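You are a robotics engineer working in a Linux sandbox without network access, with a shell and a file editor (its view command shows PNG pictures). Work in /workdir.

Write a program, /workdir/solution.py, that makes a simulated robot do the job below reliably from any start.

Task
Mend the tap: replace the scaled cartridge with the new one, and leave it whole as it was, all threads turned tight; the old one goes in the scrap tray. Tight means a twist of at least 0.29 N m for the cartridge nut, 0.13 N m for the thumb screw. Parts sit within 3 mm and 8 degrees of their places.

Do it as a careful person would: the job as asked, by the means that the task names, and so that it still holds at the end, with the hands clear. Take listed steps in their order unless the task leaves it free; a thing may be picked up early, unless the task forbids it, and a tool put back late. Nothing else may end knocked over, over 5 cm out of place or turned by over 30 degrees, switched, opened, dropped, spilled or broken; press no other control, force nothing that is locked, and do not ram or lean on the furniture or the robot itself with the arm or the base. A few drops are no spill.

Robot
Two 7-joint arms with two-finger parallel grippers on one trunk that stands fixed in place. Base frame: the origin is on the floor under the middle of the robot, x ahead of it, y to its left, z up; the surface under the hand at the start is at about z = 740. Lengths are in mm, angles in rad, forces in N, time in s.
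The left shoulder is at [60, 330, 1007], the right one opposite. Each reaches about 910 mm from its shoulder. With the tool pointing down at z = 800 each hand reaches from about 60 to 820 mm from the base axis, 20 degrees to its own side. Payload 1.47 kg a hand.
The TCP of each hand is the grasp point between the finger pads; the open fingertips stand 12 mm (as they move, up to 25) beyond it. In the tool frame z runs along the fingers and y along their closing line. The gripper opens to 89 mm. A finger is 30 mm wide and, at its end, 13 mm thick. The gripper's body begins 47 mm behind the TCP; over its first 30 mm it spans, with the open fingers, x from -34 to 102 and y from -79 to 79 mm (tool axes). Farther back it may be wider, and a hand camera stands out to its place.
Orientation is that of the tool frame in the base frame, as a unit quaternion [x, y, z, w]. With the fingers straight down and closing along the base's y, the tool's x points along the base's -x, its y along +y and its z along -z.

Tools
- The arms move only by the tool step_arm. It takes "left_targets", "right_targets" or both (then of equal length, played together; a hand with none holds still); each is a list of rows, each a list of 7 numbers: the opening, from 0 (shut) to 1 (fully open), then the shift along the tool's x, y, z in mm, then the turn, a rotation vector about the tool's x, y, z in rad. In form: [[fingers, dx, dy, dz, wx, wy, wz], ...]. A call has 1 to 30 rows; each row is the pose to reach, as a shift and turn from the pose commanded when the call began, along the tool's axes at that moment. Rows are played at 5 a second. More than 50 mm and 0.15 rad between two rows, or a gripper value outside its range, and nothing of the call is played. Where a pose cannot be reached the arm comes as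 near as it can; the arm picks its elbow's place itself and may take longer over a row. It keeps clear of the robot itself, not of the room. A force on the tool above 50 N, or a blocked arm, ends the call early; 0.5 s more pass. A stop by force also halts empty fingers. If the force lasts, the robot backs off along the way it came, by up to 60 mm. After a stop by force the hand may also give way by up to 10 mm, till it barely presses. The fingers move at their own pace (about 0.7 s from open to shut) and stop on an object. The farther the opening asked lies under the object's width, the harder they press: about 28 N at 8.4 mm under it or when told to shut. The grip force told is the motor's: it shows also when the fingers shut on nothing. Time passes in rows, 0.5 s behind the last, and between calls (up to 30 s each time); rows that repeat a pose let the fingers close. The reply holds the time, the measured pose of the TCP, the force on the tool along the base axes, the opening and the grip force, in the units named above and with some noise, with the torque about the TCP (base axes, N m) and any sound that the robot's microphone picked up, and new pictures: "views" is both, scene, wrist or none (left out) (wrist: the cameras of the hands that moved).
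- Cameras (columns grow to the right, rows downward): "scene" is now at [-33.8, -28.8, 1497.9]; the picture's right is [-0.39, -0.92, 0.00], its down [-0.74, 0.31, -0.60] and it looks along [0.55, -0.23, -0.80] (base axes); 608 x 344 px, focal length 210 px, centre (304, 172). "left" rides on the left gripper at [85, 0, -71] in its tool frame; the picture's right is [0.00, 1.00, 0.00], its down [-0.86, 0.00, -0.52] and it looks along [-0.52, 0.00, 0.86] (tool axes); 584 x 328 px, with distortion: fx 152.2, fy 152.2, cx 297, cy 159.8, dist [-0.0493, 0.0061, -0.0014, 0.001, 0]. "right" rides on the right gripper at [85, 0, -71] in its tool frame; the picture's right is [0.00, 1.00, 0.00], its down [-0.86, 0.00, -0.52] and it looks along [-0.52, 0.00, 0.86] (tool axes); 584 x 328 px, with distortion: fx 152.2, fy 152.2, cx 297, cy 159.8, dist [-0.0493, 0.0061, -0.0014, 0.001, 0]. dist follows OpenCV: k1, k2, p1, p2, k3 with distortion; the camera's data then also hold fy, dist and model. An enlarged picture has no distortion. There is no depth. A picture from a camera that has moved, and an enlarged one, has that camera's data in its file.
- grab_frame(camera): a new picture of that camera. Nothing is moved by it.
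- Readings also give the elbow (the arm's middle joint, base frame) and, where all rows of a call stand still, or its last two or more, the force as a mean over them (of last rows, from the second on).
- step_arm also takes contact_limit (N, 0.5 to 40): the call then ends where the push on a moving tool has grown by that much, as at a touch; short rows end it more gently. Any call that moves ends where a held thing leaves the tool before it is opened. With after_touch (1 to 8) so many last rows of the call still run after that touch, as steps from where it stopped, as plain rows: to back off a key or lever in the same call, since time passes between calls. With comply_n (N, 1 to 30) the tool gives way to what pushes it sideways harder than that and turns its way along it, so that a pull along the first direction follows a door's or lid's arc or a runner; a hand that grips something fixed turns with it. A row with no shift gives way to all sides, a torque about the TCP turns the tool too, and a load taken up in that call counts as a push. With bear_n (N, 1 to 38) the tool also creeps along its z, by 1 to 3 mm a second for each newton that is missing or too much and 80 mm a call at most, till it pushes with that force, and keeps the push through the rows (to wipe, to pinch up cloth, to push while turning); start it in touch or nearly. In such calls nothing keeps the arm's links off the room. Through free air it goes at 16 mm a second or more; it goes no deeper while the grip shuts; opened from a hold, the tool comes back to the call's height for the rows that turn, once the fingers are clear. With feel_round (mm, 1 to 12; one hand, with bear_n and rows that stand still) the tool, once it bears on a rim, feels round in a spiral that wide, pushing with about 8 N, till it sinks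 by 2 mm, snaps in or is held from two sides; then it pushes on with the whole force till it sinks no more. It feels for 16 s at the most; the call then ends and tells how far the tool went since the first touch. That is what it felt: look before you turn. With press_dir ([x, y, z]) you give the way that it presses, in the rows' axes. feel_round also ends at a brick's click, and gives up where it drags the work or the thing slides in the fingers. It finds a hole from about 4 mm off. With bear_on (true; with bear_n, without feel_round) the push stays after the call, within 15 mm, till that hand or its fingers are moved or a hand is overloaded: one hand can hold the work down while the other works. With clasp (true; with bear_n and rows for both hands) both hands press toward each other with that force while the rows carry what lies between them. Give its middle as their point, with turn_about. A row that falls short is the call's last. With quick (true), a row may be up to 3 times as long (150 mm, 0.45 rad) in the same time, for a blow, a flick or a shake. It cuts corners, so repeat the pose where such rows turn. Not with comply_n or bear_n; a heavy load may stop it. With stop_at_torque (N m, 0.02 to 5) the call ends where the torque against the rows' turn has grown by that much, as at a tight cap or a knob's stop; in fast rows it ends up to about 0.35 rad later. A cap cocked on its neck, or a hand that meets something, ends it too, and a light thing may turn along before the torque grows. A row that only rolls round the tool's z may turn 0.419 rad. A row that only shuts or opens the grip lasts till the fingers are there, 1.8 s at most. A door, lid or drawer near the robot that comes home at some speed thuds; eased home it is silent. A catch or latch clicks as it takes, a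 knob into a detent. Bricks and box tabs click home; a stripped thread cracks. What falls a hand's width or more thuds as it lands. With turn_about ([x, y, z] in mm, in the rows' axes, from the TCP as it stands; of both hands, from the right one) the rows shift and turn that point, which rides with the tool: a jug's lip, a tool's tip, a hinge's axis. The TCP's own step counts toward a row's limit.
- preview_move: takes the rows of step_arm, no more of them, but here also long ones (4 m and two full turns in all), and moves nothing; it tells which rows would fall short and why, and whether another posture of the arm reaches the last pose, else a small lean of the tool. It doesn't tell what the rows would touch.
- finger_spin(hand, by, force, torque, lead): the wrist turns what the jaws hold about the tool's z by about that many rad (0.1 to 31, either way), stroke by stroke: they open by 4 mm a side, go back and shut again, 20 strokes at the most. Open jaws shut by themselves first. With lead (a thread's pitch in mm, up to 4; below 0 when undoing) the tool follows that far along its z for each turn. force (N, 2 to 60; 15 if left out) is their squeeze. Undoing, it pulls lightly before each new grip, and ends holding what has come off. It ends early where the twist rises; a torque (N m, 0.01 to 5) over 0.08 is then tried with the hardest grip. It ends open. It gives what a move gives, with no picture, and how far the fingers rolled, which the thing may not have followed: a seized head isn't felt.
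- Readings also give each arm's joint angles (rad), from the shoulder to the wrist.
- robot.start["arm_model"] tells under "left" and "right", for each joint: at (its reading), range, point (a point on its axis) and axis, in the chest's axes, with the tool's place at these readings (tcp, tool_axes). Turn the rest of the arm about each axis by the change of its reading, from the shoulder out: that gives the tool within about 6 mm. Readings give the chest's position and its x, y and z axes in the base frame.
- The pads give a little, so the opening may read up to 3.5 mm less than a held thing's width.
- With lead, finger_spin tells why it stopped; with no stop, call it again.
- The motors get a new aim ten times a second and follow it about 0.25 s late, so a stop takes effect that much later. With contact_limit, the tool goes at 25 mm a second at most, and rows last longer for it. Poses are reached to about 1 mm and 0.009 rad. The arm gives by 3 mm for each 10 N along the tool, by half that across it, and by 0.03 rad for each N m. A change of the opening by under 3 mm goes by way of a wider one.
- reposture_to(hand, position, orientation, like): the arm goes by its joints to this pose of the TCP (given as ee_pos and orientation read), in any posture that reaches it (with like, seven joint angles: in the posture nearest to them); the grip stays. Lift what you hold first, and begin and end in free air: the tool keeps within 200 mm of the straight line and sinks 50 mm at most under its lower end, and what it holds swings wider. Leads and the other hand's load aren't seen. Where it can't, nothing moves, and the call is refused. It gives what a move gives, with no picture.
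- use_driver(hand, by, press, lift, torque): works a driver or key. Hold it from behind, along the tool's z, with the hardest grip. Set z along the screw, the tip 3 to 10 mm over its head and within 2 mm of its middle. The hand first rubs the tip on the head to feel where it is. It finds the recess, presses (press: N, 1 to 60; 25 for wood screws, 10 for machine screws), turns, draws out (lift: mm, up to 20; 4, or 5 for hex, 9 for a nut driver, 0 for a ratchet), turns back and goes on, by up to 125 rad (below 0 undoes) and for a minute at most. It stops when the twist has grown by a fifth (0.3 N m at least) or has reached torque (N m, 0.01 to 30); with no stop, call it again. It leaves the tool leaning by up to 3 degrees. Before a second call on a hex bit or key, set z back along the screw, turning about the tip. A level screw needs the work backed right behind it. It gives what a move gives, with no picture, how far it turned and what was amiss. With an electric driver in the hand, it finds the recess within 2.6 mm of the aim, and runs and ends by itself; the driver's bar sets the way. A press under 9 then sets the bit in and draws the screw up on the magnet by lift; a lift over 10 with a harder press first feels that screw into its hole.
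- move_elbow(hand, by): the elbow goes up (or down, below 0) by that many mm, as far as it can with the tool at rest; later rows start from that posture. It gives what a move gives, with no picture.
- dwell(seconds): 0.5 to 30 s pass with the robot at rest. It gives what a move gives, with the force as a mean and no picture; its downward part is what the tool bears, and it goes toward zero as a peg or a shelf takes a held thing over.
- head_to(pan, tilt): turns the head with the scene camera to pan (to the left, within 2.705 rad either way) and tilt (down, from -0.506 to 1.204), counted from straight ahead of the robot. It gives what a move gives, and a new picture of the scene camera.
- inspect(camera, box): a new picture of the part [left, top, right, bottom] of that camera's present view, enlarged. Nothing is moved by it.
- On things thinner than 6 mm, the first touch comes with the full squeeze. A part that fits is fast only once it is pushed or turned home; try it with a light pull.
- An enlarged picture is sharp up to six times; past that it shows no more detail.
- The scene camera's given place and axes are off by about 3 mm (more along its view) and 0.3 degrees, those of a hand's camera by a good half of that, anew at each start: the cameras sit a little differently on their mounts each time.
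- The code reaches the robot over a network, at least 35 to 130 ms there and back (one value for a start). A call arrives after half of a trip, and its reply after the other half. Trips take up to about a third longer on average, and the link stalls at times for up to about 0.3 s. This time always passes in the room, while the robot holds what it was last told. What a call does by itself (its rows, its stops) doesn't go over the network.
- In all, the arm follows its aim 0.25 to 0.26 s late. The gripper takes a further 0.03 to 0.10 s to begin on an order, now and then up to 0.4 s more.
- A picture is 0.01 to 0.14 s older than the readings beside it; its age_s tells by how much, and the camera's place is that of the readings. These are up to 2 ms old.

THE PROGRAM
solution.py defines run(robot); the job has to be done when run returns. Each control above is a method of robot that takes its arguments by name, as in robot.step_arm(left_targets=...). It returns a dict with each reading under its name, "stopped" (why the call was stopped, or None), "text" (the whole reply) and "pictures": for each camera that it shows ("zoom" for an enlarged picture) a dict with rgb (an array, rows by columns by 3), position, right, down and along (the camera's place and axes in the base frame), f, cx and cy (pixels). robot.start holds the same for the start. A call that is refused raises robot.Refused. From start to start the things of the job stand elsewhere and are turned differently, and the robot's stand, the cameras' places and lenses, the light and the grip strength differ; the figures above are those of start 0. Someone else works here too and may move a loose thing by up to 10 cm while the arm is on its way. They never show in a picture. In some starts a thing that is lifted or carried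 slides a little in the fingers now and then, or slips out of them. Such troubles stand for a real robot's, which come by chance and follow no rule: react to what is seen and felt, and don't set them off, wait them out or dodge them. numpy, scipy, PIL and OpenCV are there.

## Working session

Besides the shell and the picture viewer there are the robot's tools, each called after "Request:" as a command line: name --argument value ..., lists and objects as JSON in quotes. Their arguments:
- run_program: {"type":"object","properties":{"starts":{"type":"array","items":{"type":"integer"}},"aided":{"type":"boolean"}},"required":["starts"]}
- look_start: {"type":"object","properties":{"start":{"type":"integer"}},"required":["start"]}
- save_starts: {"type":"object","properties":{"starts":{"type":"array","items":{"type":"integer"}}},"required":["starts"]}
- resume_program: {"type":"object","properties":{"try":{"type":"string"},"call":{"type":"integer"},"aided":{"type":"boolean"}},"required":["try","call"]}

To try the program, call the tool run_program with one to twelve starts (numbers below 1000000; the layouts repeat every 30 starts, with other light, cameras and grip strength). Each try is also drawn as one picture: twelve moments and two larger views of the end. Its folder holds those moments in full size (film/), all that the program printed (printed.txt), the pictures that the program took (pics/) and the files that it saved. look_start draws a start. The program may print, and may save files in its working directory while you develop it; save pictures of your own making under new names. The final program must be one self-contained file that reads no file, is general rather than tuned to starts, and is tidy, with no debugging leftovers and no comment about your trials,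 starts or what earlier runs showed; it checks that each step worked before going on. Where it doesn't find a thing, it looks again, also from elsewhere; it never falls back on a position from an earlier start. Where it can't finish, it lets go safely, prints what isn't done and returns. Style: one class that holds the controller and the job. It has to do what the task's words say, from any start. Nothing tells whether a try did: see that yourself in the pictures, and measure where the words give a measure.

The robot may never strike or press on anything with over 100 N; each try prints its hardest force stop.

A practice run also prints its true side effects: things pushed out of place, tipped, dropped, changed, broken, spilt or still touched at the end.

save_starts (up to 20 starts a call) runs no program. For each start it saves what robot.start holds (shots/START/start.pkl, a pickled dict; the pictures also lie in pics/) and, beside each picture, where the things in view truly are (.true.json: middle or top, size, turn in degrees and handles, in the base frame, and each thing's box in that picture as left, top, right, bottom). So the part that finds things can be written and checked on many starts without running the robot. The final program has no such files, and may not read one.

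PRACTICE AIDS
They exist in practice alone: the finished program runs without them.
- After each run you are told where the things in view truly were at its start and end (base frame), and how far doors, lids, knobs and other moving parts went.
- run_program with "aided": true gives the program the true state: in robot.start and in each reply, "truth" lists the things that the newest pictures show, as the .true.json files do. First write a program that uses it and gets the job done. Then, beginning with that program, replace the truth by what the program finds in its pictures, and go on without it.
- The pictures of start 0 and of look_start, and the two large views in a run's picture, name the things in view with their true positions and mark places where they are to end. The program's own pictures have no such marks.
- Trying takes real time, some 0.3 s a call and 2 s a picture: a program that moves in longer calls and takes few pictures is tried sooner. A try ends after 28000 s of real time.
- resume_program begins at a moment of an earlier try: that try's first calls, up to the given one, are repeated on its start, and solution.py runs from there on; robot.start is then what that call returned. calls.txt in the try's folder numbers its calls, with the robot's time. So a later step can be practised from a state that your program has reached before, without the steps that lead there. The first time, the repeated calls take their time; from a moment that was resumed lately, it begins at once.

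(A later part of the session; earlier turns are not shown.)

Request:
run_program --starts '[50,1055,1044,1007,1011,1017,1038,29,1027,1005,1037,1001]' --aided true

```text
start 50: the program ran to its end; ended at 704 s after 379 calls; force stops 0; side effects: none; picture: runs/029_start50/film.png
truly, at the start (base frame, mm): new cartridge middle [415.0, 33.0, 764.0], turned 0.0 degrees; tap lever middle [413.0, -50.0, 873.0], turned -90.0 degrees; cover dome middle [447.0, -50.0, 846.0], turned -90.0 degrees; thumb screw middle [447.0, -50.0, 881.0], turned -90.0 degrees; scrap top [464.0, -306.0, 744.0], turned -107.0 degrees; mixer tap middle [412.0, -50.0, 790.0], turned -90.0 degrees; tap kit board middle [325.0, 183.0, 754.0], turned -87.0 degrees; tap leaflet middle [656.0, -90.0, 873.0], turned -93.0 degrees; scrap tray middle [464.0, -306.0, 755.0], turned -107.0 degrees
truly, at the end (base frame, mm): new cartridge middle [446.0, -50.0, 848.0], turned -91.0 degrees; tap lever middle [413.0, -50.0, 873.0], turned -91.0 degrees; cover dome middle [447.0, -50.0, 846.0], turned 89.0 degrees; thumb screw middle [447.0, -50.0, 881.0], turned -139.0 degrees; scaled cartridge middle [463.0, -308.0, 777.0], turned -83.0 degrees; scrap top [464.0, -306.0, 744.0], turned -107.0 degrees; clip pack middle [362.0, 540.0, 749.0], turned -86.0 degrees; olive pack middle [472.0, 540.0, 749.0], turned -86.0 degrees; scrap tray middle [464.0, -306.0, 755.0], turned -107.0 degrees; brown site box right inner wall middle [354.0, 649.0, 741.0], turned to 0.0 degrees (shut 90.0, open 0.0); brown site box right wall top middle [354.0, 678.0, 741.0], turned to 0.0 degrees (shut 90.0, open 0.0); tap kit board middle [324.0, 185.0, 754.0], turned -87.0 degrees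; brown site box right outer wall middle [354.0, 707.0, 741.0], turned to 0.0 degrees (shut 90.0, open 0.0)
truly, parts that move: brown site box right inner wall turns from 90 (shut) to 0 (open) degrees: 0 at the start, 0 to 0 on the way, 0 at the end; brown site box right wall top turns from 90 (shut) to 0 (open) degrees: 0 at the start, 0 to 0 on the way, 0 at the end; brown site box right outer wall turns from 90 (shut) to 0 (open) degrees: 0 at the start, 0 to 0 on the way, 0 at the end
The tap is mended.
t 704 cpu 72 pics 74

start 1055: the program ran to its end; ended at 596 s after 335 calls; force stops 0; side effects: none; picture: runs/029_start1055/film.png
truly, at the start (base frame, mm): new cartridge middle [384.0, 207.0, 787.0], turned -156.0 degrees; tap lever middle [413.0, -50.0, 873.0], turned -90.0 degrees; cover dome middle [447.0, -50.0, 846.0], turned -90.0 degrees; thumb screw middle [447.0, -50.0, 881.0], turned -90.0 degrees; scrap top [493.0, -294.0, 744.0], turned -73.0 degrees; mixer tap middle [412.0, -50.0, 790.0], turned -90.0 degrees; tap kit board middle [414.0, 238.0, 754.0], turned -101.0 degrees
truly, at the end (base frame, mm): new cartridge middle [446.0, -50.0, 848.0], turned -87.0 degrees; tap lever middle [413.0, -50.0, 873.0], turned -89.0 degrees; cover dome middle [447.0, -50.0, 846.0], turned -90.0 degrees; thumb screw middle [447.0, -50.0, 881.0], turned -127.0 degrees; scaled cartridge middle [490.0, -297.0, 777.0], turned -81.0 degrees; scrap top [493.0, -294.0, 744.0], turned -73.0 degrees; clip pack middle [362.0, 540.0, 749.0], turned -86.0 degrees; olive pack middle [472.0, 540.0, 749.0], turned -86.0 degrees; scrap tray middle [493.0, -294.0, 755.0], turned -73.0 degrees; tap kit board middle [414.0, 238.0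, 754.0], turned -101.0 degrees; brown site box right inner wall middle [354.0, 649.0, 741.0], turned to 0.0 degrees (shut 90.0, open 0.0); brown site box right wall top middle [354.0, 678.0, 741.0], turned to 0.0 degrees (shut 90.0, open 0.0)
truly, parts that move: brown site box right inner wall turns from 90 (shut) to 0 (open) degrees: 0 at the start, 0 to 0 on the way, 0 at the end; brown site box right wall top turns from 90 (shut) to 0 (open) degrees: 0 at the start, 0 to 0 on the way, 0 at the end; brown site box right outer wall turns from 90 (shut) to 0 (open) degrees: 0 at the start, 0 to 0 on the way, 0 at the end
The tap is mended.
t 596 cpu 56 pics 58

start 1044: the program ran to its end; ended at 699 s after 380 calls; force stops 0; side effects: none; picture: runs/029_start1044/film.png
truly, at the start (base frame, mm): new cartridge middle [547.0, 148.0, 757.0], turned 12.0 degrees; tap lever middle [463.0, 50.0, 873.0], turned -90.0 degrees; cover dome middle [497.0, 50.0, 846.0], turned -90.0 degrees; thumb screw middle [497.0, 50.0, 881.0], turned -90.0 degrees; scrap top [531.0, -145.0, 744.0], turned -58.0 degrees; tap kit board middle [474.0, 298.0, 754.0], turned -76.0 degrees; mixer tap middle [462.0, 50.0, 790.0], turned -90.0 degrees; scrap tray middle [531.0, -145.0, 755.0], turned -58.0 degrees; tap leaflet middle [740.0, 119.0, 873.0], turned -93.0 degrees
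truly, at the end (base frame, mm): new cartridge middle [496.0, 50.0, 848.0], turned -90.0 degrees; tap lever middle [464.0, 50.0, 873.0], turned -90.0 degrees; cover dome middle [497.0, 50.0, 846.0], turned 36.0 degrees; thumb screw middle [497.0, 50.0, 881.0], turned -65.0 degrees; scaled cartridge middle [529.0, -143.0, 777.0], turned -86.0 degrees; scrap top [531.0, -145.0, 744.0], turned -58.0 degrees; tap kit board middle [474.0, 298.0, 754.0], turned -76.0 degrees; clip pack middle [412.0, 640.0, 749.0], turned -86.0 degrees; olive pack middle [522.0, 640.0, 749.0], turned -86.0 degrees
truly, parts that move: brown site box right inner wall turns from 90 (shut) to 0 (open) degrees: 0 at the start, 0 to 0 on the way, 0 at the end
The tap is mended.
t 699 cpu 74 pics 74

start 1007: the program ran to its end; ended at 682 s after 376 calls; force stops 0; side effects: none; picture: runs/029_start1007/film.png
truly, at the start (base frame, mm): new cartridge middle [432.0, 132.0, 756.0], turned 12.0 degrees; tap lever middle [513.0, 50.0, 873.0], turned -90.0 degrees; cover dome middle [547.0, 50.0, 846.0], turned -90.0 degrees; thumb screw middle [547.0, 50.0, 881.0], turned -90.0 degrees; scrap top [559.0, -152.0, 744.0], turned -75.0 degrees; tap kit board middle [472.0, 298.0, 754.0], turned -81.0 degrees; mixer tap middle [512.0, 50.0, 790.0], turned -90.0 degrees; scrap tray middle [559.0, -152.0, 755.0], turned -75.0 degrees; tap leaflet middle [725.0, 174.0, 873.0], turned -89.0 degrees
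truly, at the end (base frame, mm): new cartridge middle [546.0, 50.0, 848.0], turned -89.0 degrees; tap lever middle [514.0, 49.0, 873.0], turned -89.0 degrees; cover dome middle [547.0, 50.0, 846.0], turned -90.0 degrees; thumb screw middle [547.0, 50.0, 881.0], turned -84.0 degrees; scaled cartridge middle [559.0, -150.0, 777.0], turned -88.0 degrees; scrap top [559.0, -152.0, 744.0], turned -75.0 degrees; tap kit board middle [472.0, 298.0, 754.0], turned -80.0 degrees; clip pack middle [462.0, 640.0, 749.0], turned -86.0 degrees
The tap is mended.
t 682 cpu 64 pics 67

start 1011: the program ran to its end; ended at 618 s after 329 calls; force stops 0; side effects: none; picture: runs/029_start1011/film.png
truly, at the start (base frame, mm): new cartridge middle [464.0, 352.0, 773.0], turned -15.0 degrees; tap lever middle [463.0, 0.0, 873.0], turned -90.0 degrees; cover dome middle [497.0, 0.0, 846.0], turned -90.0 degrees; thumb screw middle [497.0, 0.0, 881.0], turned -90.0 degrees; scrap top [513.0, -173.0, 744.0], turned -113.0 degrees; tap kit board middle [388.0, 226.0, 754.0], turned -91.0 degrees; scrap tray middle [513.0, -173.0, 755.0], turned -113.0 degrees; mixer tap middle [462.0, 0.0, 790.0], turned -90.0 degrees
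truly, at the end (base frame, mm): new cartridge middle [496.0, 0.0, 848.0], turned -88.0 degrees; tap lever middle [463.0, 2.0, 873.0], turned -94.0 degrees; cover dome middle [497.0, 0.0, 846.0], turned -90.0 degrees; thumb screw middle [497.0, 0.0, 881.0], turned -83.0 degrees; scaled cartridge middle [508.0, -171.0, 777.0], turned -90.0 degrees; scrap top [513.0, -173.0, 744.0], turned -113.0 degrees; clip pack middle [412.0, 590.0, 749.0], turned -86.0 degrees; tap kit board middle [388.0, 226.0, 754.0], turned -91.0 degrees; olive pack middle [522.0, 590.0, 749.0], turned -86.0 degrees; brown site box right inner wall middle [404.0, 699.0, 741.0], turned to 0.0 degrees (shut 90.0, open 0.0)
truly, parts that move: brown site box right inner wall turns from 90 (shut) to 0 (open) degrees: 0 at the start, 0 to 0 on the way, 0 at the end; brown site box right wall top turns from 90 (shut) to 0 (open) degrees: 0 at the start, 0 to 0 on the way, 0 at the end; brown site box right outer wall turns from 90 (shut) to 0 (open) degrees: 0 at the start, 0 to 0 on the way, 0 at the end; brown site box right back ear turns from 90 (shut) to 0 (open) degrees: 0 at the start, 0 to 0 on the way, 0 at the end; brown site box right front ear turns from 90 (shut) to 0 (open) degrees: -0 at the start, -0 to -0 on the way, -0 at the end; brown site box right lid wing turns from 90 (shut) to 0 (open) degrees: 0 at the start, 0 to 0 on the way, 0 at the end
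The tap is mended.
t 618 cpu 53 pics 57

start 1017: the program ran to its end; ended at 624 s after 333 calls; force stops 0; side effects: none; picture: runs/029_start1017/film.png
truly, at the start (base frame, mm): new cartridge middle [520.0, 234.0, 787.0], turned -104.0 degrees; tap lever middle [513.0, -50.0, 873.0], turned -90.0 degrees; cover dome middle [547.0, -50.0, 846.0], turned -90.0 degrees; thumb screw middle [547.0, -50.0, 881.0], turned -90.0 degrees; scrap top [585.0, -226.0, 744.0], turned -96.0 degrees; tap kit board middle [512.0, 180.0, 754.0], turned -82.0 degrees; mixer tap middle [512.0, -50.0, 790.0], turned -90.0 degrees
truly, at the end (base frame, mm): new cartridge middle [546.0, -49.0, 848.0], turned -90.0 degrees; tap lever middle [513.0, -50.0, 873.0], turned -89.0 degrees; cover dome middle [547.0, -50.0, 846.0], turned -90.0 degrees; thumb screw middle [547.0, -50.0, 881.0], turned -106.0 degrees; scaled cartridge middle [583.0, -227.0, 777.0], turned -96.0 degrees; scrap top [585.0, -226.0, 744.0], turned -96.0 degrees; clip pack middle [462.0, 540.0, 749.0], turned -86.0 degrees; brown site box right inner wall middle [454.0, 649.0, 741.0], turned to 0.0 degrees (shut 90.0, open 0.0); olive pack middle [572.0, 540.0, 749.0], turned -86.0 degrees; brown site box right wall top middle [454.0, 678.0, 741.0], turned to 0.0 degrees (shut 90.0, open 0.0)
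truly, parts that move: brown site box right inner wall turns from 90 (shut) to 0 (open) degrees: 0 at the start, 0 to 0 on the way, 0 at the end; brown site box right wall top turns from 90 (shut) to 0 (open) degrees: 0 at the start, 0 to 0 on the way, 0 at the end
The tap is mended.
t 624 cpu 56 pics 57

start 1038: the program ran to its end; ended at 620 s after 338 calls; force stops 0; side effects: none; picture: runs/029_start1038/film.png
truly, at the start (base frame, mm): new cartridge middle [449.0, 230.0, 787.0], turned 49.0 degrees; tap lever middle [413.0, -50.0, 873.0], turned -90.0 degrees; cover dome middle [447.0, -50.0, 846.0], turned -90.0 degrees; thumb screw middle [447.0, -50.0, 881.0], turned -90.0 degrees; scrap top [496.0, -255.0, 744.0], turned -63.0 degrees; mixer tap middle [412.0, -50.0, 790.0], turned -90.0 degrees; scrap tray middle [496.0, -255.0, 755.0], turned -63.0 degrees; tap leaflet middle [632.0, 56.0, 873.0], turned -87.0 degrees; tap kit board middle [401.0, 239.0, 754.0], turned -101.0 degrees
truly, at the end (base frame, mm): new cartridge middle [446.0, -50.0, 848.0], turned -88.0 degrees; tap lever middle [413.0, -51.0, 873.0], turned -88.0 degrees; cover dome middle [447.0, -50.0, 846.0], turned -90.0 degrees; thumb screw middle [447.0, -50.0, 881.0], turned -108.0 degrees; scaled cartridge middle [494.0, -253.0, 777.0], turned -98.0 degrees; scrap top [496.0, -255.0, 744.0], turned -63.0 degrees; clip pack middle [362.0, 540.0, 749.0], turned -86.0 degrees; olive pack middle [472.0, 540.0, 749.0], turned -86.0 degrees; tap kit board middle [401.0, 239.0, 754.0], turned -101.0 degrees; brown site box right inner wall middle [354.0, 649.0, 741.0], turned to 0.0 degrees (shut 90.0, open 0.0); scrap tray middle [496.0, -255.0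, 755.0], turned -63.0 degrees; brown site box right wall top middle [354.0, 678.0, 741.0], turned to 0.0 degrees (shut 90.0, open 0.0); brown site box right outer wall middle [354.0, 707.0, 741.0], turned to 0.0 degrees (shut 90.0, open 0.0)
truly, parts that move: brown site box right inner wall turns from 90 (shut) to 0 (open) degrees: 0 at the start, 0 to 0 on the way, 0 at the end; brown site box right wall top turns from 90 (shut) to 0 (open) degrees: 0 at the start, 0 to 0 on the way, 0 at the end; brown site box right outer wall turns from 90 (shut) to 0 (open) degrees: 0 at the start, 0 to 0 on the way, 0 at the end
The tap is mended.
t 620 cpu 57 pics 58

start 29: the program ran to its end; ended at 614 s after 328 calls; force stops 0; side effects: none; picture: runs/029_start29/film.png
truly, at the start (base frame, mm): new cartridge middle [461.0, 379.0, 787.0], turned 103.0 degrees; tap lever middle [413.0, 100.0, 873.0], turned -90.0 degrees; cover dome middle [447.0, 100.0, 846.0], turned -90.0 degrees; thumb screw middle [447.0, 100.0, 881.0], turned -90.0 degrees; scrap top [469.0, -124.0, 744.0], turned -59.0 degrees; tap kit board middle [426.0, 345.0, 754.0], turned -77.0 degrees; scrap tray middle [469.0, -124.0, 755.0], turned -59.0 degrees; mixer tap middle [412.0, 100.0, 790.0], turned -90.0 degrees; tap leaflet middle [675.0, 148.0, 873.0], turned -91.0 degrees
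truly, at the end (base frame, mm): new cartridge middle [446.0, 100.0, 848.0], turned -90.0 degrees; tap lever middle [413.0, 99.0, 873.0], turned -90.0 degrees; cover dome middle [447.0, 100.0, 846.0], turned 90.0 degrees; thumb screw middle [447.0, 100.0, 881.0], turned -58.0 degrees; scaled cartridge middle [471.0, -126.0, 777.0], turned -81.0 degrees; scrap top [469.0, -124.0, 744.0], turned -59.0 degrees; tap kit board middle [426.0, 345.0, 754.0], turned -77.0 degrees; clip pack middle [362.0, 690.0, 749.0], turned -86.0 degrees
truly, parts that move: brown site box right inner wall turns from 90 (shut) to 0 (open) degrees: 0 at the start, 0 to 0 on the way, 0 at the end
The tap is mended.
t 614 cpu 66 pics 56

start 1027: the program ran to its end; ended at 624 s after 336 calls; force stops 0; side effects: none; picture: runs/029_start1027/film.png
truly, at the start (base frame, mm): new cartridge middle [514.0, 343.0, 773.0], turned -147.0 degrees; tap lever middle [463.0, -50.0, 873.0], turned -90.0 degrees; cover dome middle [497.0, -50.0, 846.0], turned -90.0 degrees; thumb screw middle [497.0, -50.0, 881.0], turned -90.0 degrees; scrap top [505.0, -248.0, 744.0], turned -115.0 degrees; mixer tap middle [462.0, -50.0, 790.0], turned -90.0 degrees; tap kit board middle [444.0, 173.0, 754.0], turned -82.0 degrees; scrap tray middle [505.0, -248.0, 755.0], turned -115.0 degrees
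truly, at the end (base frame, mm): new cartridge middle [496.0, -49.0, 848.0], turned -90.0 degrees; tap lever middle [463.0, -49.0, 873.0], turned -90.0 degrees; cover dome middle [497.0, -50.0, 846.0], turned -90.0 degrees; thumb screw middle [497.0, -50.0, 881.0], turned -113.0 degrees; scaled cartridge middle [508.0, -248.0, 777.0], turned -98.0 degrees; scrap top [505.0, -248.0, 744.0], turned -115.0 degrees; clip pack middle [412.0, 540.0, 749.0], turned -86.0 degrees; olive pack middle [522.0, 540.0, 749.0], turned -86.0 degrees; brown site box right inner wall middle [404.0, 649.0, 741.0], turned to 0.0 degrees (shut 90.0, open 0.0); scrap tray middle [505.0, -248.0, 755.0], turned -115.0 degrees; brown site box right wall top middle [404.0, 678.0, 741.0], turned to 0.0 degrees (shut 90.0, open 0.0)
truly, parts that move: brown site box right inner wall turns from 90 (shut) to 0 (open) degrees: 0 at the start, 0 to 0 on the way, 0 at the end; brown site box right wall top turns from 90 (shut) to 0 (open) degrees: 0 at the start, 0 to 0 on the way, 0 at the end; brown site box right front ear turns from 90 (shut) to 0 (open) degrees: -0 at the start, -0 to -0 on the way, -0 at the end; brown site box right back ear turns from 90 (shut) to 0 (open) degrees: 0 at the start, 0 to 0 on the way, 0 at the end; brown site box right outer wall turns from 90 (shut) to 0 (open) degrees: 0 at the start, 0 to 0 on the way, 0 at the end; brown site box right lid wing turns from 90 (shut) to 0 (open) degrees: 0 at the start, 0 to 0 on the way, 0 at the end; brown site box back wall turns from 90 (shut) to 0 (open) degrees: -0 at the start, -0 to -0 on the way, -0 at the end; brown site box lid turns from 90 (shut) to 0 (open) degrees: -0 at the start, -0 to -0 on the way, -0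 at the end
The tap is mended.
t 624 cpu 66 pics 65

start 1005: the program ran to its end; ended at 645 s after 347 calls; force stops 0; side effects: none; picture: runs/029_start1005/film.png
truly, at the start (base frame, mm): new cartridge middle [426.0, 197.0, 787.0], turned -9.0 degrees; tap lever middle [463.0, 50.0, 873.0], turned -90.0 degrees; cover dome middle [497.0, 50.0, 846.0], turned -90.0 degrees; thumb screw middle [497.0, 50.0, 881.0], turned -90.0 degrees; scrap top [523.0, -215.0, 744.0], turned -84.0 degrees; mixer tap middle [462.0, 50.0, 790.0], turned -90.0 degrees; scrap tray middle [523.0, -215.0, 755.0], turned -84.0 degrees; tap kit board middle [454.0, 305.0, 754.0], turned -82.0 degrees
truly, at the end (base frame, mm): new cartridge middle [495.0, 50.0, 848.0], turned -90.0 degrees; tap lever middle [463.0, 50.0, 873.0], turned -90.0 degrees; cover dome middle [497.0, 50.0, 846.0], turned -90.0 degrees; thumb screw middle [497.0, 50.0, 881.0], turned -93.0 degrees; scaled cartridge middle [522.0, -218.0, 777.0], turned -92.0 degrees; scrap top [523.0, -215.0, 744.0], turned -84.0 degrees; tap kit board middle [454.0, 305.0, 754.0], turned -82.0 degrees; clip pack middle [412.0, 640.0, 749.0], turned -86.0 degrees; olive pack middle [522.0, 640.0, 749.0], turned -86.0 degrees
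The tap is mended.
t 644 cpu 57 pics 59

start 1037: the program ran to its end; ended at 651 s after 354 calls; force stops 0; side effects: none; picture: runs/029_start1037/film.png
truly, at the start (base frame, mm): new cartridge middle [432.0, 132.0, 756.0], turned 12.0 degrees; tap lever middle [513.0, 50.0, 873.0], turned -90.0 degrees; cover dome middle [547.0, 50.0, 846.0], turned -90.0 degrees; thumb screw middle [547.0, 50.0, 881.0], turned -90.0 degrees; scrap top [559.0, -152.0, 744.0], turned -75.0 degrees; scrap tray middle [559.0, -152.0, 755.0], turned -75.0 degrees; mixer tap middle [512.0, 50.0, 790.0], turned -90.0 degrees; tap kit board middle [472.0, 298.0, 754.0], turned -81.0 degrees; tap leaflet middle [725.0, 174.0, 873.0], turned -89.0 degrees
truly, at the end (base frame, mm): new cartridge middle [546.0, 50.0, 848.0], turned -90.0 degrees; tap lever middle [513.0, 50.0, 873.0], turned -90.0 degrees; cover dome middle [547.0, 51.0, 846.0], turned -90.0 degrees; thumb screw middle [547.0, 51.0, 881.0], turned -103.0 degrees; scaled cartridge middle [560.0, -154.0, 777.0], turned -88.0 degrees; scrap top [559.0, -152.0, 744.0], turned -75.0 degrees; tap kit board middle [472.0, 299.0, 754.0], turned -81.0 degrees; clip pack middle [462.0, 640.0, 749.0], turned -86.0 degrees
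truly, parts that move: brown site box right inner wall turns from 90 (shut) to 0 (open) degrees: 0 at the start, 0 to 0 on the way, 0 at the end; brown site box right wall top turns from 90 (shut) to 0 (open) degrees: 0 at the start, 0 to 0 on the way, 0 at the end; brown site box right outer wall turns from 90 (shut) to 0 (open) degrees: 0 at the start, 0 to 0 on the way, 0 at the end
The tap is mended.
t 651 cpu 56 pics 64

start 1001: the program ran to its end; ended at 718 s after 376 calls; force stops 0; side effects: none; picture: runs/029_start1001/film.png
truly, at the start (base frame, mm): new cartridge middle [399.0, 387.0, 773.0], turned -96.0 degrees; tap lever middle [463.0, 0.0, 873.0], turned -90.0 degrees; cover dome middle [497.0, 0.0, 846.0], turned -90.0 degrees; thumb screw middle [497.0, 0.0, 881.0], turned -90.0 degrees; scrap top [506.0, -224.0, 744.0], turned -99.0 degrees; tap kit board middle [450.0, 260.0, 754.0], turned -60.0 degrees; mixer tap middle [462.0, 0.0, 790.0], turned -90.0 degrees; scrap tray middle [506.0, -224.0, 755.0], turned -99.0 degrees
truly, at the end (base frame, mm): new cartridge middle [496.0, 0.0, 848.0], turned -93.0 degrees; tap lever middle [463.0, 2.0, 873.0], turned -93.0 degrees; cover dome middle [497.0, 0.0, 846.0], turned -90.0 degrees; thumb screw middle [497.0, 0.0, 881.0], turned -151.0 degrees; scaled cartridge middle [503.0, -226.0, 777.0], turned -90.0 degrees; scrap top [506.0, -224.0, 744.0], turned -99.0 degrees; clip pack middle [412.0, 590.0, 749.0], turned -86.0 degrees; tap kit board middle [450.0, 260.0, 754.0], turned -60.0 degrees; olive pack middle [522.0, 590.0, 749.0], turned -86.0 degrees; scrap tray middle [506.0, -224.0, 755.0], turned -99.0 degrees; brown site box right inner wall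 middle [404.0, 699.0, 741.0], turned to 0.0 degrees (shut 90.0, open 0.0)
truly, parts that move: brown site box right inner wall turns from 90 (shut) to 0 (open) degrees: 0 at the start, 0 to 0 on the way, 0 at the end; brown site box right wall top turns from 90 (shut) to 0 (open) degrees: 0 at the start, 0 to 0 on the way, 0 at the end; brown site box right outer wall turns from 90 (shut) to 0 (open) degrees: 0 at the start, 0 to 0 on the way, 0 at the end; brown site box right front ear turns from 90 (shut) to 0 (open) degrees: -0 at the start, -0 to -0 on the way, -0 at the end; brown site box right back ear turns from 90 (shut) to 0 (open) degrees: 0 at the start, 0 to 0 on the way, 0 at the end; brown site box right lid wing turns from 90 (shut) to 0 (open) degrees: 0 at the start, 0 to 0 on the way, 0 at the end; brown site box back wall turns from 90 (shut) to 0 (open) degrees: -0 at the start, -0 to -0 on the way, -0 at the end
Trying to fit the new cartridge: the new cartridge slipped out of the fingers.
The tap is mended.
t 718 cpu 66 pics 70
```

```bash
cd /workdir; wc -l src/*.py; cat dev/build.sh; cat dev/drop.py; cat dev/trace.py
```

```text
  127 src/10_head.py
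  176 src/20_shapes.py
  360 src/30_vision.py
 1050 src/40_job.py
 1713 total
#!/bin/bash
# build.sh [final | experiment files...]
cd /workdir
if [ "$1" = final ]; then cat src/*.py > solution.py; else cat src/*.py dev/trace.py "$@" > solution.py; fi
python3 -c "import ast;ast.parse(open('solution.py').read())" && wc -l solution.py


G.limit = 2100; G.rng = np.random.default_rng(); G.dropped = {}; G.chance = 0.035
_play = TapMender.play
def play(self, stances, **guards):
    if self.held and not guards and len(stances) > 4 and G.dropped.get(self.held, 0) < 1 and self.state['t'] < 1500:
        hit = np.flatnonzero(G.rng.random(min(len(stances), 27)) < G.chance)
        if len(hit):
            k = hit[0]; G.dropped[self.held] = G.dropped.get(self.held, 0) + 1; name = self.held
            batch = (list(stances) + stances[-1:] * 3)[:k + 2]; rows = self.rows(batch)
            for row in rows[k:]: row[0] = (PARTS[name].width + 8) / FULL_OPENING
            self.call("step_arm", **{f"{self.hand}_targets": rows}, views="none"); self.follow(batch[-1], True)
            self.call("dwell", seconds=1.5)
            note(self.robot.grab_frame(camera='scene')); t = G.truth[TRUE[name]]
            log('DROP', name, 'from', place(self.tool(), self.grasp[0]), 'to', t['centre'], 'tilt', t['tilt'], 'tap', self.poses['body'][0])
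            self.lose_part()
    return _play(self, stances, **guards)
TapMender.play = play


# ======================= development tracing =======================
import json, time, traceback, functools
np.set_printoptions(precision=1, suppress=True, linewidth=200)
TRUE = {'screw':'thumb screw','lever':'tap lever','dome':'cover dome','nut':'cartridge nut','new':'new cartridge','old':'scaled cartridge','tray':'scrap tray','board':'tap kit board'}
LOG = open('log.txt','w',buffering=1); G = SimpleNamespace(job=None,depth=0,n=0,truth={},view=None,fresh={},hook=None,limit=2500)
def log(*a): print('%4.0f'%(G.job.state['t'] if G.job else 0),' '*G.depth+' '.join(str(x) for x in a),file=LOG)
def note(rep):
    for t in rep.get('truth') or []: G.truth[t['name']]=t; G.fresh[t['name']]=G.n
def fmt(x):
    if isinstance(x,tuple) and len(x)==2 and isinstance(x[1],np.ndarray) and x[1].shape==(3,3):
        return '(%s ln%.2f x%.2f z%.2f)'%(np.asarray(x[0]),lean(x),bearing(x[1][:,0]),bearing(x[1][:,2]))
    if isinstance(x,(float,np.floating)): return '%.2f'%x
    if isinstance(x,(list,tuple)): return '['+' '.join(fmt(y) for y in x)+']'
    if isinstance(x,SimpleNamespace): return 'v%d'%getattr(x,'n',-1)
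    return str(x)
def versus(name,pose):
    t=G.truth.get(TRUE.get(name))
    if not t or pose is None: return ''
    c=place(pose,{'lever':[34,0,8.5],'new':[1.5,0,33],'old':[1.5,0,33],'screw':[0,0,12.5],'dome':[0,0,18],'nut':[0,0,11],'tray':[0,0,15],'board':[0,0,14.5]}[name])
    return 'ERR%s tilt %d/%d dyaw %d age %d'%(c-t['centre'],np.degrees(lean(pose)),t['tilt'],np.degrees(wrap(bearing(pose[1][:,0])-np.radians(t['yaw']-90))),G.n-G.fresh[TRUE[name]])
_spot=spot
def spot(views,solid,poses,shifts,*a,**k):
    t0=time.process_time(); r=_spot(views,solid,poses,shifts,*a,**k); name=next((n for n,s in SHAPES.items() if s is solid),'stem')
    if not getattr(G,'inner',0) and not getattr(G,'quiet',0): log('spot',name,fmt(views),len(poses),fmt(r),versus(name,r[0]) if name in TRUE else '','%.1fs'%(time.process_time()-t0))
    FITS.write(json.dumps(dict(name=name,views=[getattr(v,'n',-1) for v in views],p=np.asarray(r[0][0]).tolist(),R=r[0][1].tolist(),score=r[1]))+'\n')
    return r
FITS=open('fits.jsonl','w',buffering=1)
_any=spot_any_way
def spot_any_way(views,name,*a):
    t0=time.process_time(); G.inner=1; r=_any(views,name,*a); G.inner=0; log('any',name,fmt(views),fmt(r),versus(name,r[0]),'%.1fs'%(time.process_time()-t0)); return r
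_key=turn_to_key
def turn_to_key(*a):
    r=_key(*a); log('key',fmt(r),versus('new',r[0])); return r
def traced(name):
    f=getattr(TapMender,name)
    @functools.wraps(f)
    def g(self,*a,**k):
        log('>',name,self.hand[0],*[fmt(x) for x in a if name!='is_bare']); G.depth+=1
        if name=='calibrate': G.quiet=1
        try: r=f(self,*a,**k)
        except Exception as e:
            G.depth-=1; G.quiet=0; log('!',name,repr(e)[:200]); raise
        G.depth-=1; extra=''
        if name=='calibrate': G.quiet=0; extra=fmt(self.poses['body'])+str(self.mounts[self.hand]*[1,1,1,1e3,1e3,1e3])+versus('screw',self.poses['screw'])
        if name=='in_hand': extra=fmt(self.grasp)+versus(self.held,chain(self.tool(),self.grasp))
        if name=='locate': extra=versus(a[0],r)
        if name=='examine': extra=versus(a[0],r[0])
        if r is not None or extra: log('<',name,fmt(r),extra)
        return r
    setattr(TapMender,name,g)
for _n in 'survey calibrate prepare set_aside unwind put_in_socket put_in_tray scrap_old put_on locate examine make_room nudge socket_in_place watch_tap in_hand pick_up lift let_go set_down park lower_into find_socket park_screw unscrew pull_tight twist_now screw_home insert sits make_safe is_bare find_tray'.split():
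    if hasattr(TapMender,_n): traced(_n)
_call=TapMender.call
def call(self,control,**k):
    G.job=self
    if self.state['t']>G.limit: raise SystemError('too long')
    r=_call(self,control,**k); note(r); h=self.hand; rows=k.get(h+'_targets')
    ex={a:b for a,b in r.items() if a not in('stopped','text','t','pictures','truth') and not a.startswith(('left_','right_','chest','head')) and 'allow a turn' not in a}
    s=self.stance(); G.prev=getattr(G,'want',None)
    if control!='dwell': log('.',control if not rows else len(rows),h[0],s[:3],'t%.2f y%.2f'%(np.hypot(*s[3:5]),s[5]),np.array(self.reading('joint angles')),'F',self.reading('ft_force'),'Mz',self.reading('moment')[2],'w',self.reading('width'),self.reading('grasp_force'),
        {a:b for a,b in k.items() if a not in (h+'_targets','views')} or '',(r['stopped'] or '')[:100],str(ex)[:300] if ex else '')
    if G.hook: G.hook(self)
    return r
TapMender.call=call
_picture=TapMender.picture
def picture(self,*a):
    robot=self.robot
    class Spy:
        def inspect(s,**k): r=robot.inspect(**k); G.n+=1; note(r); s.truth=r.get('truth'); return r
    self.robot=spy=Spy()
    try: v=_picture(self,*a)
    finally: self.robot=robot
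    v.n=G.n; d={x:(b.tolist() if hasattr(b,'tolist') else b) for x,b in v.picture.items() if x!='rgb'}
    d.update(balance=v.balance.tolist(),hand=self.hand,truth=spy.truth,tcp=v.tool[0].tolist(),quat=self.reading('orientation'),width=v.opening,mount=self.mounts[self.hand].tolist(),
             poses={n:[np.asarray(p[0]).tolist(),p[1].tolist()] for n,p in self.poses.items()},held=self.held,grasp=self.held and [self.grasp[0].tolist(),self.grasp[1].tolist()])
    cv2.imwrite('v%03d.png'%G.n,v.picture['rgb'][:,:,::-1]); json.dump(d,open('v%03d.json'%G.n,'w')); return v
TapMender.picture=picture
def run(robot):
    note(robot.start); t0=time.process_time()
    try:
        job=TapMender(robot); G.job=job
        globals().get('experiment',TapMender.work)(job)
    except Exception: log(traceback.format_exc()); print(traceback.format_exc()[-400:])
    print('t %.0f cpu %.0f pics %d'%(job.state['t'],time.process_time()-t0,G.n))
```

```bash
cd /workdir; cat src/10_head.py src/20_shapes.py
```

```text
"""Replace the cartridge of a mixer tap, with two arms and their hand cameras.

Lengths are in mm and angles in rad. A pose is a pair (origin, axes). Each thing has its origin in
the middle of its underside, z up its axis and x toward its key, arm or spout. A stance is a pose of
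the hand as six numbers: position, tilt about the base's x and y, and a yaw that counts whole turns.
"""
from contextlib import suppress
from functools import lru_cache
from types import SimpleNamespace

import cv2
import numpy as np
from scipy.optimize import least_squares
from scipy.spatial.transform import Rotation

PI = np.pi
UP = np.array([0.0, 0.0, 1.0])
FINGERS_DOWN = np.diag([-1.0, 1.0, -1.0])
FACING = np.diag([1.0, -1.0, -1.0])
FULL_OPENING = 88.7


# ---------------------------------------------------------------- geometry

def turn(vector):
    return Rotation.from_rotvec(vector).as_matrix()


def turn_y(angle):
    return turn([0, angle, 0])


def turn_z(angle):
    return turn([0, 0, angle])


def turn_of(axes):
    return Rotation.from_matrix(axes).as_rotvec()


def wrap(angle):
    return (angle + PI) % (2 * PI) - PI


def at(point, z):
    return np.array([point[0], point[1], z], float)


def level(angle):
    return np.array([np.cos(angle), np.sin(angle), 0.0])


def bearing(vector):
    return float(np.arctan2(vector[1], vector[0]))


def apart(a, b):
    """The distance of two points as seen from above."""
    return float(np.hypot(a[0] - b[0], a[1] - b[1]))


def place(pose, points):
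    return np.asarray(points, float) @ pose[1].T + pose[0]


def local(pose, points):
    return (np.asarray(points, float) - pose[0]) @ pose[1]


def chain(outer, inner):
    return place(outer, inner[0]), outer[1] @ inner[1]


def inverse(pose):
    return -pose[0] @ pose[1], pose[1].T


def raised(pose, height):
    return pose[0] + UP * height, pose[1]


def spun(pose, angle):
    return pose[0], pose[1] @ turn_z(angle)


def lean(pose):
    """The angle between a thing's axis and the vertical."""
    return float(np.arccos(np.clip(pose[1][2, 2], -1, 1)))


def tilt_to(direction):
    """The least turn that takes the vertical to a direction."""
    axis = np.cross(UP, direction)
    return axis / max(np.linalg.norm(axis), 1e-9) * np.arccos(np.clip(direction[2], -1, 1))


def righted(pose):
    return pose[0], turn(-tilt_to(pose[1][:, 2])) @ pose[1]


def pose_of(stance):
    return stance[:3].copy(), turn(at(stance[3:5], 0)) @ turn_z(stance[5]) @ FINGERS_DOWN


def stance_of(pose, near_yaw):
    tilt = tilt_to(-pose[1][:, 2])
    yaw = bearing(-(turn(-tilt) @ pose[1])[:, 0])
    return np.array([*pose[0], *tilt[:2], near_yaw + wrap(yaw - near_yaw)])


def between(start, end, stride):
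    """Stances from one to another within the limits of a row; a long way begins and ends gently."""
    change = end - start
    shift, tilt = np.linalg.norm(change[:3]), np.linalg.norm(change[3:5])
    count = max(shift / stride, tilt / 0.1, 1.0)
    rolling = apart(start, end) < 0.01 and tilt < 1e-4 and shift < 6
    count = int(np.ceil(max(count, abs(change[5]) / 0.41 if rolling else np.hypot(tilt, change[5]) / 0.14)))
    steps = np.r_[0.5, np.ones(max(count - 1, 1)), 0.5, 0.2] if shift > 25 and stride > 10 else np.ones(count)
    return [start + change * share for share in np.cumsum(steps) / steps.sum()]


def tip_depth(opening):
    """How far the fingertips stand beyond the TCP."""
    return float(np.interp(opening, [0, 11, 22, 31, 40, 49, 58, 71, FULL_OPENING],
                           [24.5, 25.3, 25.2, 24.9, 24.2, 23.2, 21.6, 18.5, 12.3]))


# ---------------------------------------------------------------- shapes

def grid_on(low, high, spacing):
    """Points on the faces of a block."""
    lines = [np.linspace(a, b, max(2, int(np.ceil((b - a) / spacing)) + 1)) for a, b in zip(low, high)]
    points = np.stack(np.meshgrid(*lines), -1).reshape(-1, 3)
    return points[np.any(np.isclose(points, low) | np.isclose(points, high), axis=1)]


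def circle(radius, z, spacing, least):
    angles = np.linspace(0, 2 * PI, max(least, int(2 * PI * radius / spacing)), endpoint=False)
    return np.array([level(angle) * radius + UP * z for angle in angles])


def shape(drums=(), blocks=(), rings=(), lines=(), spots=(), spacing=1.5, footprint=None, dullness=1.0):
    """Sample the edges and the coloured surfaces of a thing.

    drums: (radius, low, high, colour), about the axis; blocks: (low corner, high corner, colour);
    rings: (x, y, z, radius); lines: (from, to); spots: (radius, z, colour), on level faces;
    footprint: a block that has the green mat about it; dullness: by how much its edges are fainter than most.
    """
    points, tangents, patches = [], [], []
    for x, y, z, radius in rings:
        ring = circle(radius, 0, spacing, 12)
        points += list(ring + [x, y, z])
        tangents += list(np.cross(UP, ring) / radius)
    for start, end in np.array(lines, float).reshape(-1, 2, 3):
        length = np.linalg.norm(end - start)
        count = max(2, int(length / spacing))
        points += [start + (end - start) * (i + 0.5) / count for i in range(count)]
        tangents += [(end - start) / length] * count
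    for radius, low, high, colour in drums:
        heights = np.linspace(low, high, max(3, int((high - low) / 4) + 2))[1:-1]
        patches += [(circle(radius, z, 4, 8), colour) for z in heights]
    for low, high, colour in blocks:
        faces = grid_on(low, high, min(3 * spacing, np.sort(np.subtract(high, low))[1] / 3))
        patches.append((faces[np.sum(np.isclose(faces, low) | np.isclose(faces, high), axis=1) == 1], colour))
    patches += [(circle(radius, z, 4, 8), colour) for radius, z, colour in spots]
    skin = [(point, colour) for patch, colour in patches if colour for point in patch]
    points, surround = np.array(points), np.zeros((0, 3))
    if footprint:
        surround = grid_on(at(footprint[0], 0) - [9, 9, 1], at(footprint[1], 0) + [9, 9, 1], 12)
        surround = surround[(surround[:, 2] > 0) & np.any(np.abs(surround - np.clip(surround, *footprint)) > 8, axis=1)] - UP
    middle = (points.min(0) + points.max(0)) / 2
    extremes = np.concatenate([points, *(grid_on(low, high, 1e3) for low, high, _ in blocks)])
    return SimpleNamespace(
        drums=[drum[:3] for drum in drums], blocks=[block[:2] for block in blocks], spacing=spacing,
        points=points, tangents=np.array(tangents), middle=middle, size=np.linalg.norm(extremes - middle, axis=1).max(),
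        skin=np.array([point for point, _ in skin]).reshape(-1, 3), colours=np.array([colour for _, colour in skin]),
        extremes=extremes, surround=surround, dullness=dullness)


def rims(*pairs):
    return [(0, 0, z, radius) for radius, z in pairs]


def outline(low, high, z):
    corners = [(low[0], low[1], z), (high[0], low[1], z), (high[0], high[1], z), (low[0], high[1], z)]
    return [(corners[i - 1], corners[i]) for i in range(4)]


def frame(low, high):
    uprights = [((x, y, low[2]), (x, y, high[2])) for x in (low[0], high[0]) for y in (low[1], high[1])]
    return outline(low, high, low[2]) + outline(low, high, high[2]) + uprights


STEM = (-4.4, -4.4, 51.0), (4.4, 4.4, 66.0)
KEY = (17.0, -2.5, 18.0), (19.8, 2.5, 33.0)
LEVER_ARM = (19.0, -8.4, 9.0), (87.0, 8.4, 15.7)
LEVER_HOLE = (-4.8, -4.8), (4.8, 4.8)
LEVER_DOTS = [(33.9, y, 15.8, 2.0) for y in (-4.0, 4.0)]
PLATE = (-44.6, -69.6, 0.0), (74.5, 69.6, 15.0)
BOLTS = np.array([(x, y, 18.3) for x in (-31.4, 60.7) for y in (-56.0, 56.0)])
BOARD = (-110.0, -85.0, 0.0), (110.0, 85.0, 13.0)
TRAY = (-58.5, -48.5, 0.0), (58.5, 48.5, 30.0)
LEAFLET = (-3.0, -210.0, 0.0), (0.0, 210.0, 297.0)
LEAFLET_LEAN = 0.47
SOCKET_ON_BOARD = np.array([72.0, -37.6, 14.0])
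SCREW_IN_SOCKET = 2.0


def cartridge(body, trim, dullness):
    return shape(drums=[(17.0, 0.0, 7.0, trim), (17.0, 7.0, 37.3, body), (12.0, 37.3, 51.0, body)],
                 blocks=[(*STEM, trim), (*KEY, None)], lines=frame(*STEM),
                 rings=rims((17.0, 0.5), (17.0, 7.0), (16.8, 37.2), (12.0, 37.3), (11.7, 50.8), (2.6, 66.0)),
                 spots=[(14.5, 37.3, body), (9.0, 51.0, body)], dullness=dullness)


def tray():
    (x0, y0, _), (x1, y1, top) = TRAY
    walls = [((x0, y0, 0), (x1, y1, 4)), ((x0, y0, 0), (x0 + 2, y1, top)), ((x1 - 2, y0, 0), (x1, y1, top)),
             ((x0, y0, 0), (x1, y0 + 2, top)), ((x0, y1 - 2, 0), (x1, y1, top))]
    return shape(blocks=[(*wall, "red") for wall in walls], lines=outline(*TRAY, top) + outline(*TRAY, 0),
                 spacing=4.0)


SHAPES = {
    "screw": shape(drums=[(2.5, 0.0, 13.3, None), (11.0, 13.3, 23.0, "dark"), (9.5, 23.0, 25.0, None)],
                   rings=rims((2.5, 0.0), (11.0, 13.4), (11.0, 22.9), (7.0, 25.0)),
                   spots=[(4.0, 25.0, "pale"), (8.5, 25.0, "dark"), (7.0, 13.3, "dark")], spacing=1.0),
    "lever": shape(drums=[(20.9, 0.0, 14.1, None), (18.5, 14.1, 17.0, None)], blocks=[(*LEVER_ARM, "metal")],
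                   rings=rims((20.9, 0.0), (20.9, 14.1), (18.5, 17.0)) + LEVER_DOTS,
                   lines=outline(*LEVER_HOLE, 17.0) + outline(*LEVER_HOLE, 0.0) + frame(*LEVER_ARM),
                   spots=[(14.0, 17.0, "metal"), (14.0, 0.0, "metal")]),
    "dome": shape(drums=[(25.0, 0.0, 29.6, None), (20.3, 29.6, 34.2, None), (13.0, 34.2, 35.6, None)],
                  rings=rims((25.0, 0.0), (23.3, 0.0), (25.0, 29.6), (20.3, 34.2), (12.8, 35.6)),
                  spots=[(16.5, 35.2, "metal")]),
    "nut": shape(drums=[(22.7, 0.0, 21.0, None), (21.7, 21.0, 22.0, None)],
                 rings=rims((22.7, 0.2), (20.0, 0.0), (22.7, 21.0), (21.7, 22.0), (12.6, 22.0)),
                 spots=[(15.5, 22.0, "brass"), (19.0, 22.0, "brass")]),
    "new": cartridge("blue", "pale", 1.15),
    "old": cartridge("brass", "brass", 1.35),
    "socket": shape(drums=[(6.2, 0.0, 14.6, None)], rings=rims((6.2, 0.0), (6.2, 14.6), (3.2, 14.6)), spacing=0.7),
    "board": shape(blocks=[(*BOARD, "wood")], lines=frame(*BOARD), spacing=6.0, footprint=BOARD),
    "tray": tray(),
    "leaflet": shape(blocks=[(*LEAFLET, "pale")], lines=frame(*LEAFLET), spacing=10.0),
    "body": shape(drums=[(25.0, 15.0, 88.0, None), (20.0, 88.0, 101.0, None)],
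                  blocks=[(*PLATE, "metal"), ((0, -13, 35), (115, 13, 90), None)],
                  rings=[(*bolt, 5.6) for bolt in BOLTS], lines=frame(*PLATE), spacing=2.5, footprint=PLATE),
}
STEM_SHAPE = shape(blocks=[(*STEM, None)], lines=frame(*STEM), spacing=0.7)
KEY_SHAPE = shape(blocks=[(*KEY, "pale")], lines=frame(*KEY), spacing=0.7)
TOP_MARKS = {"lever": shape(rings=LEVER_DOTS, spacing=0.7), "dome": shape(rings=rims((12.8, 35.6))),
             "nut": shape(rings=rims((12.6, 22.0)))}


def distance_to(solid, points):
    """How far points, in the thing's axes, lie outside it; below 0 within."""
    gaps = [np.stack([np.hypot(points[:, 0], points[:, 1]) - radius,
                      np.maximum(low - points[:, 2], points[:, 2] - high)], 1) for radius, low, high in solid.drums]
    gaps += [np.maximum(np.subtract(low, points), np.subtract(points, high)) for low, high in solid.blocks]
    return np.min([np.linalg.norm(np.maximum(gap, 0), axis=1) + np.minimum(gap.max(1), 0) for gap in gaps], axis=0)


def finger_blocks(opening):
    """The fingers and their links as blocks in tool axes."""
    half, tip, blocks = opening / 2, tip_depth(opening), []
    for near, far, low, high in ((half, half + 14, tip - 45, tip), (half + 2, half + 22, tip - 45, tip - 14),
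                                 (half + 2, half + 34, -75, tip - 32)):
        blocks += [((-15, near, low), (15, far, high)), ((-15, -far, low), (15, -near, high))]
    return blocks


@lru_cache(maxsize=None)
def hand_points(opening):
    """Points on the fingers, the gripper's body, the camera, the wrist and the outer links, in tool axes."""
    bulk = [((-34, -45, -100), (34, 45, -47)), ((0, -35, -110), (102, 35, -50)), ((-48, -48, -250), (48, 48, -100)),
            ((-12, 52, -90), (12, 79, -34)), ((-12, -79, -90), (12, -52, -34))]
    return np.concatenate([grid_on(*block, 7.5) for block in finger_blocks(opening)]
                          + [grid_on(*block, 14) for block in bulk])


def resting(name, point, axes):
    """The pose of a thing, turned to these axes, that rests on a level surface with its middle over a point."""
    solid = SHAPES[name]
    return at(point - axes[:, 2] * solid.middle[2], point[2] - (solid.points @ axes[2]).min()), axes


def ways_to_rest(name, point):
    """A thing's poses at a point: standing, leaning, lying and upside down, each turned all ways."""
    if name in ("board", "tray"):
        turns = [turn_z(yaw) for yaw in np.arange(0, PI, 0.1)]
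    elif name == "lever":
        turns = [turn_z(yaw) @ turn_y(dip) @ turn([roll * PI / 4, 0, 0]) for yaw in np.arange(40) * PI / 20
                 for roll, dip in enumerate((0.1, 0.18, 0.14, 0.12, 0.0, 0.12, 0.14, 0.18))]
    else:
        turns = [np.eye(3), turn_z(PI / 4), turn_y(PI)]
        turns += [turn_z(yaw) @ turn_y(slant) for slant, count in ((0.5, 10), (1.05, 20), (PI / 2, 20), (2.3, 14))
                  for yaw in np.arange(count) * 2 * PI / count]
    return [resting(name, point, axes) for axes in turns]


def middle_of(name, pose):
    return place(pose, UP * SHAPES[name].middle[2])
```

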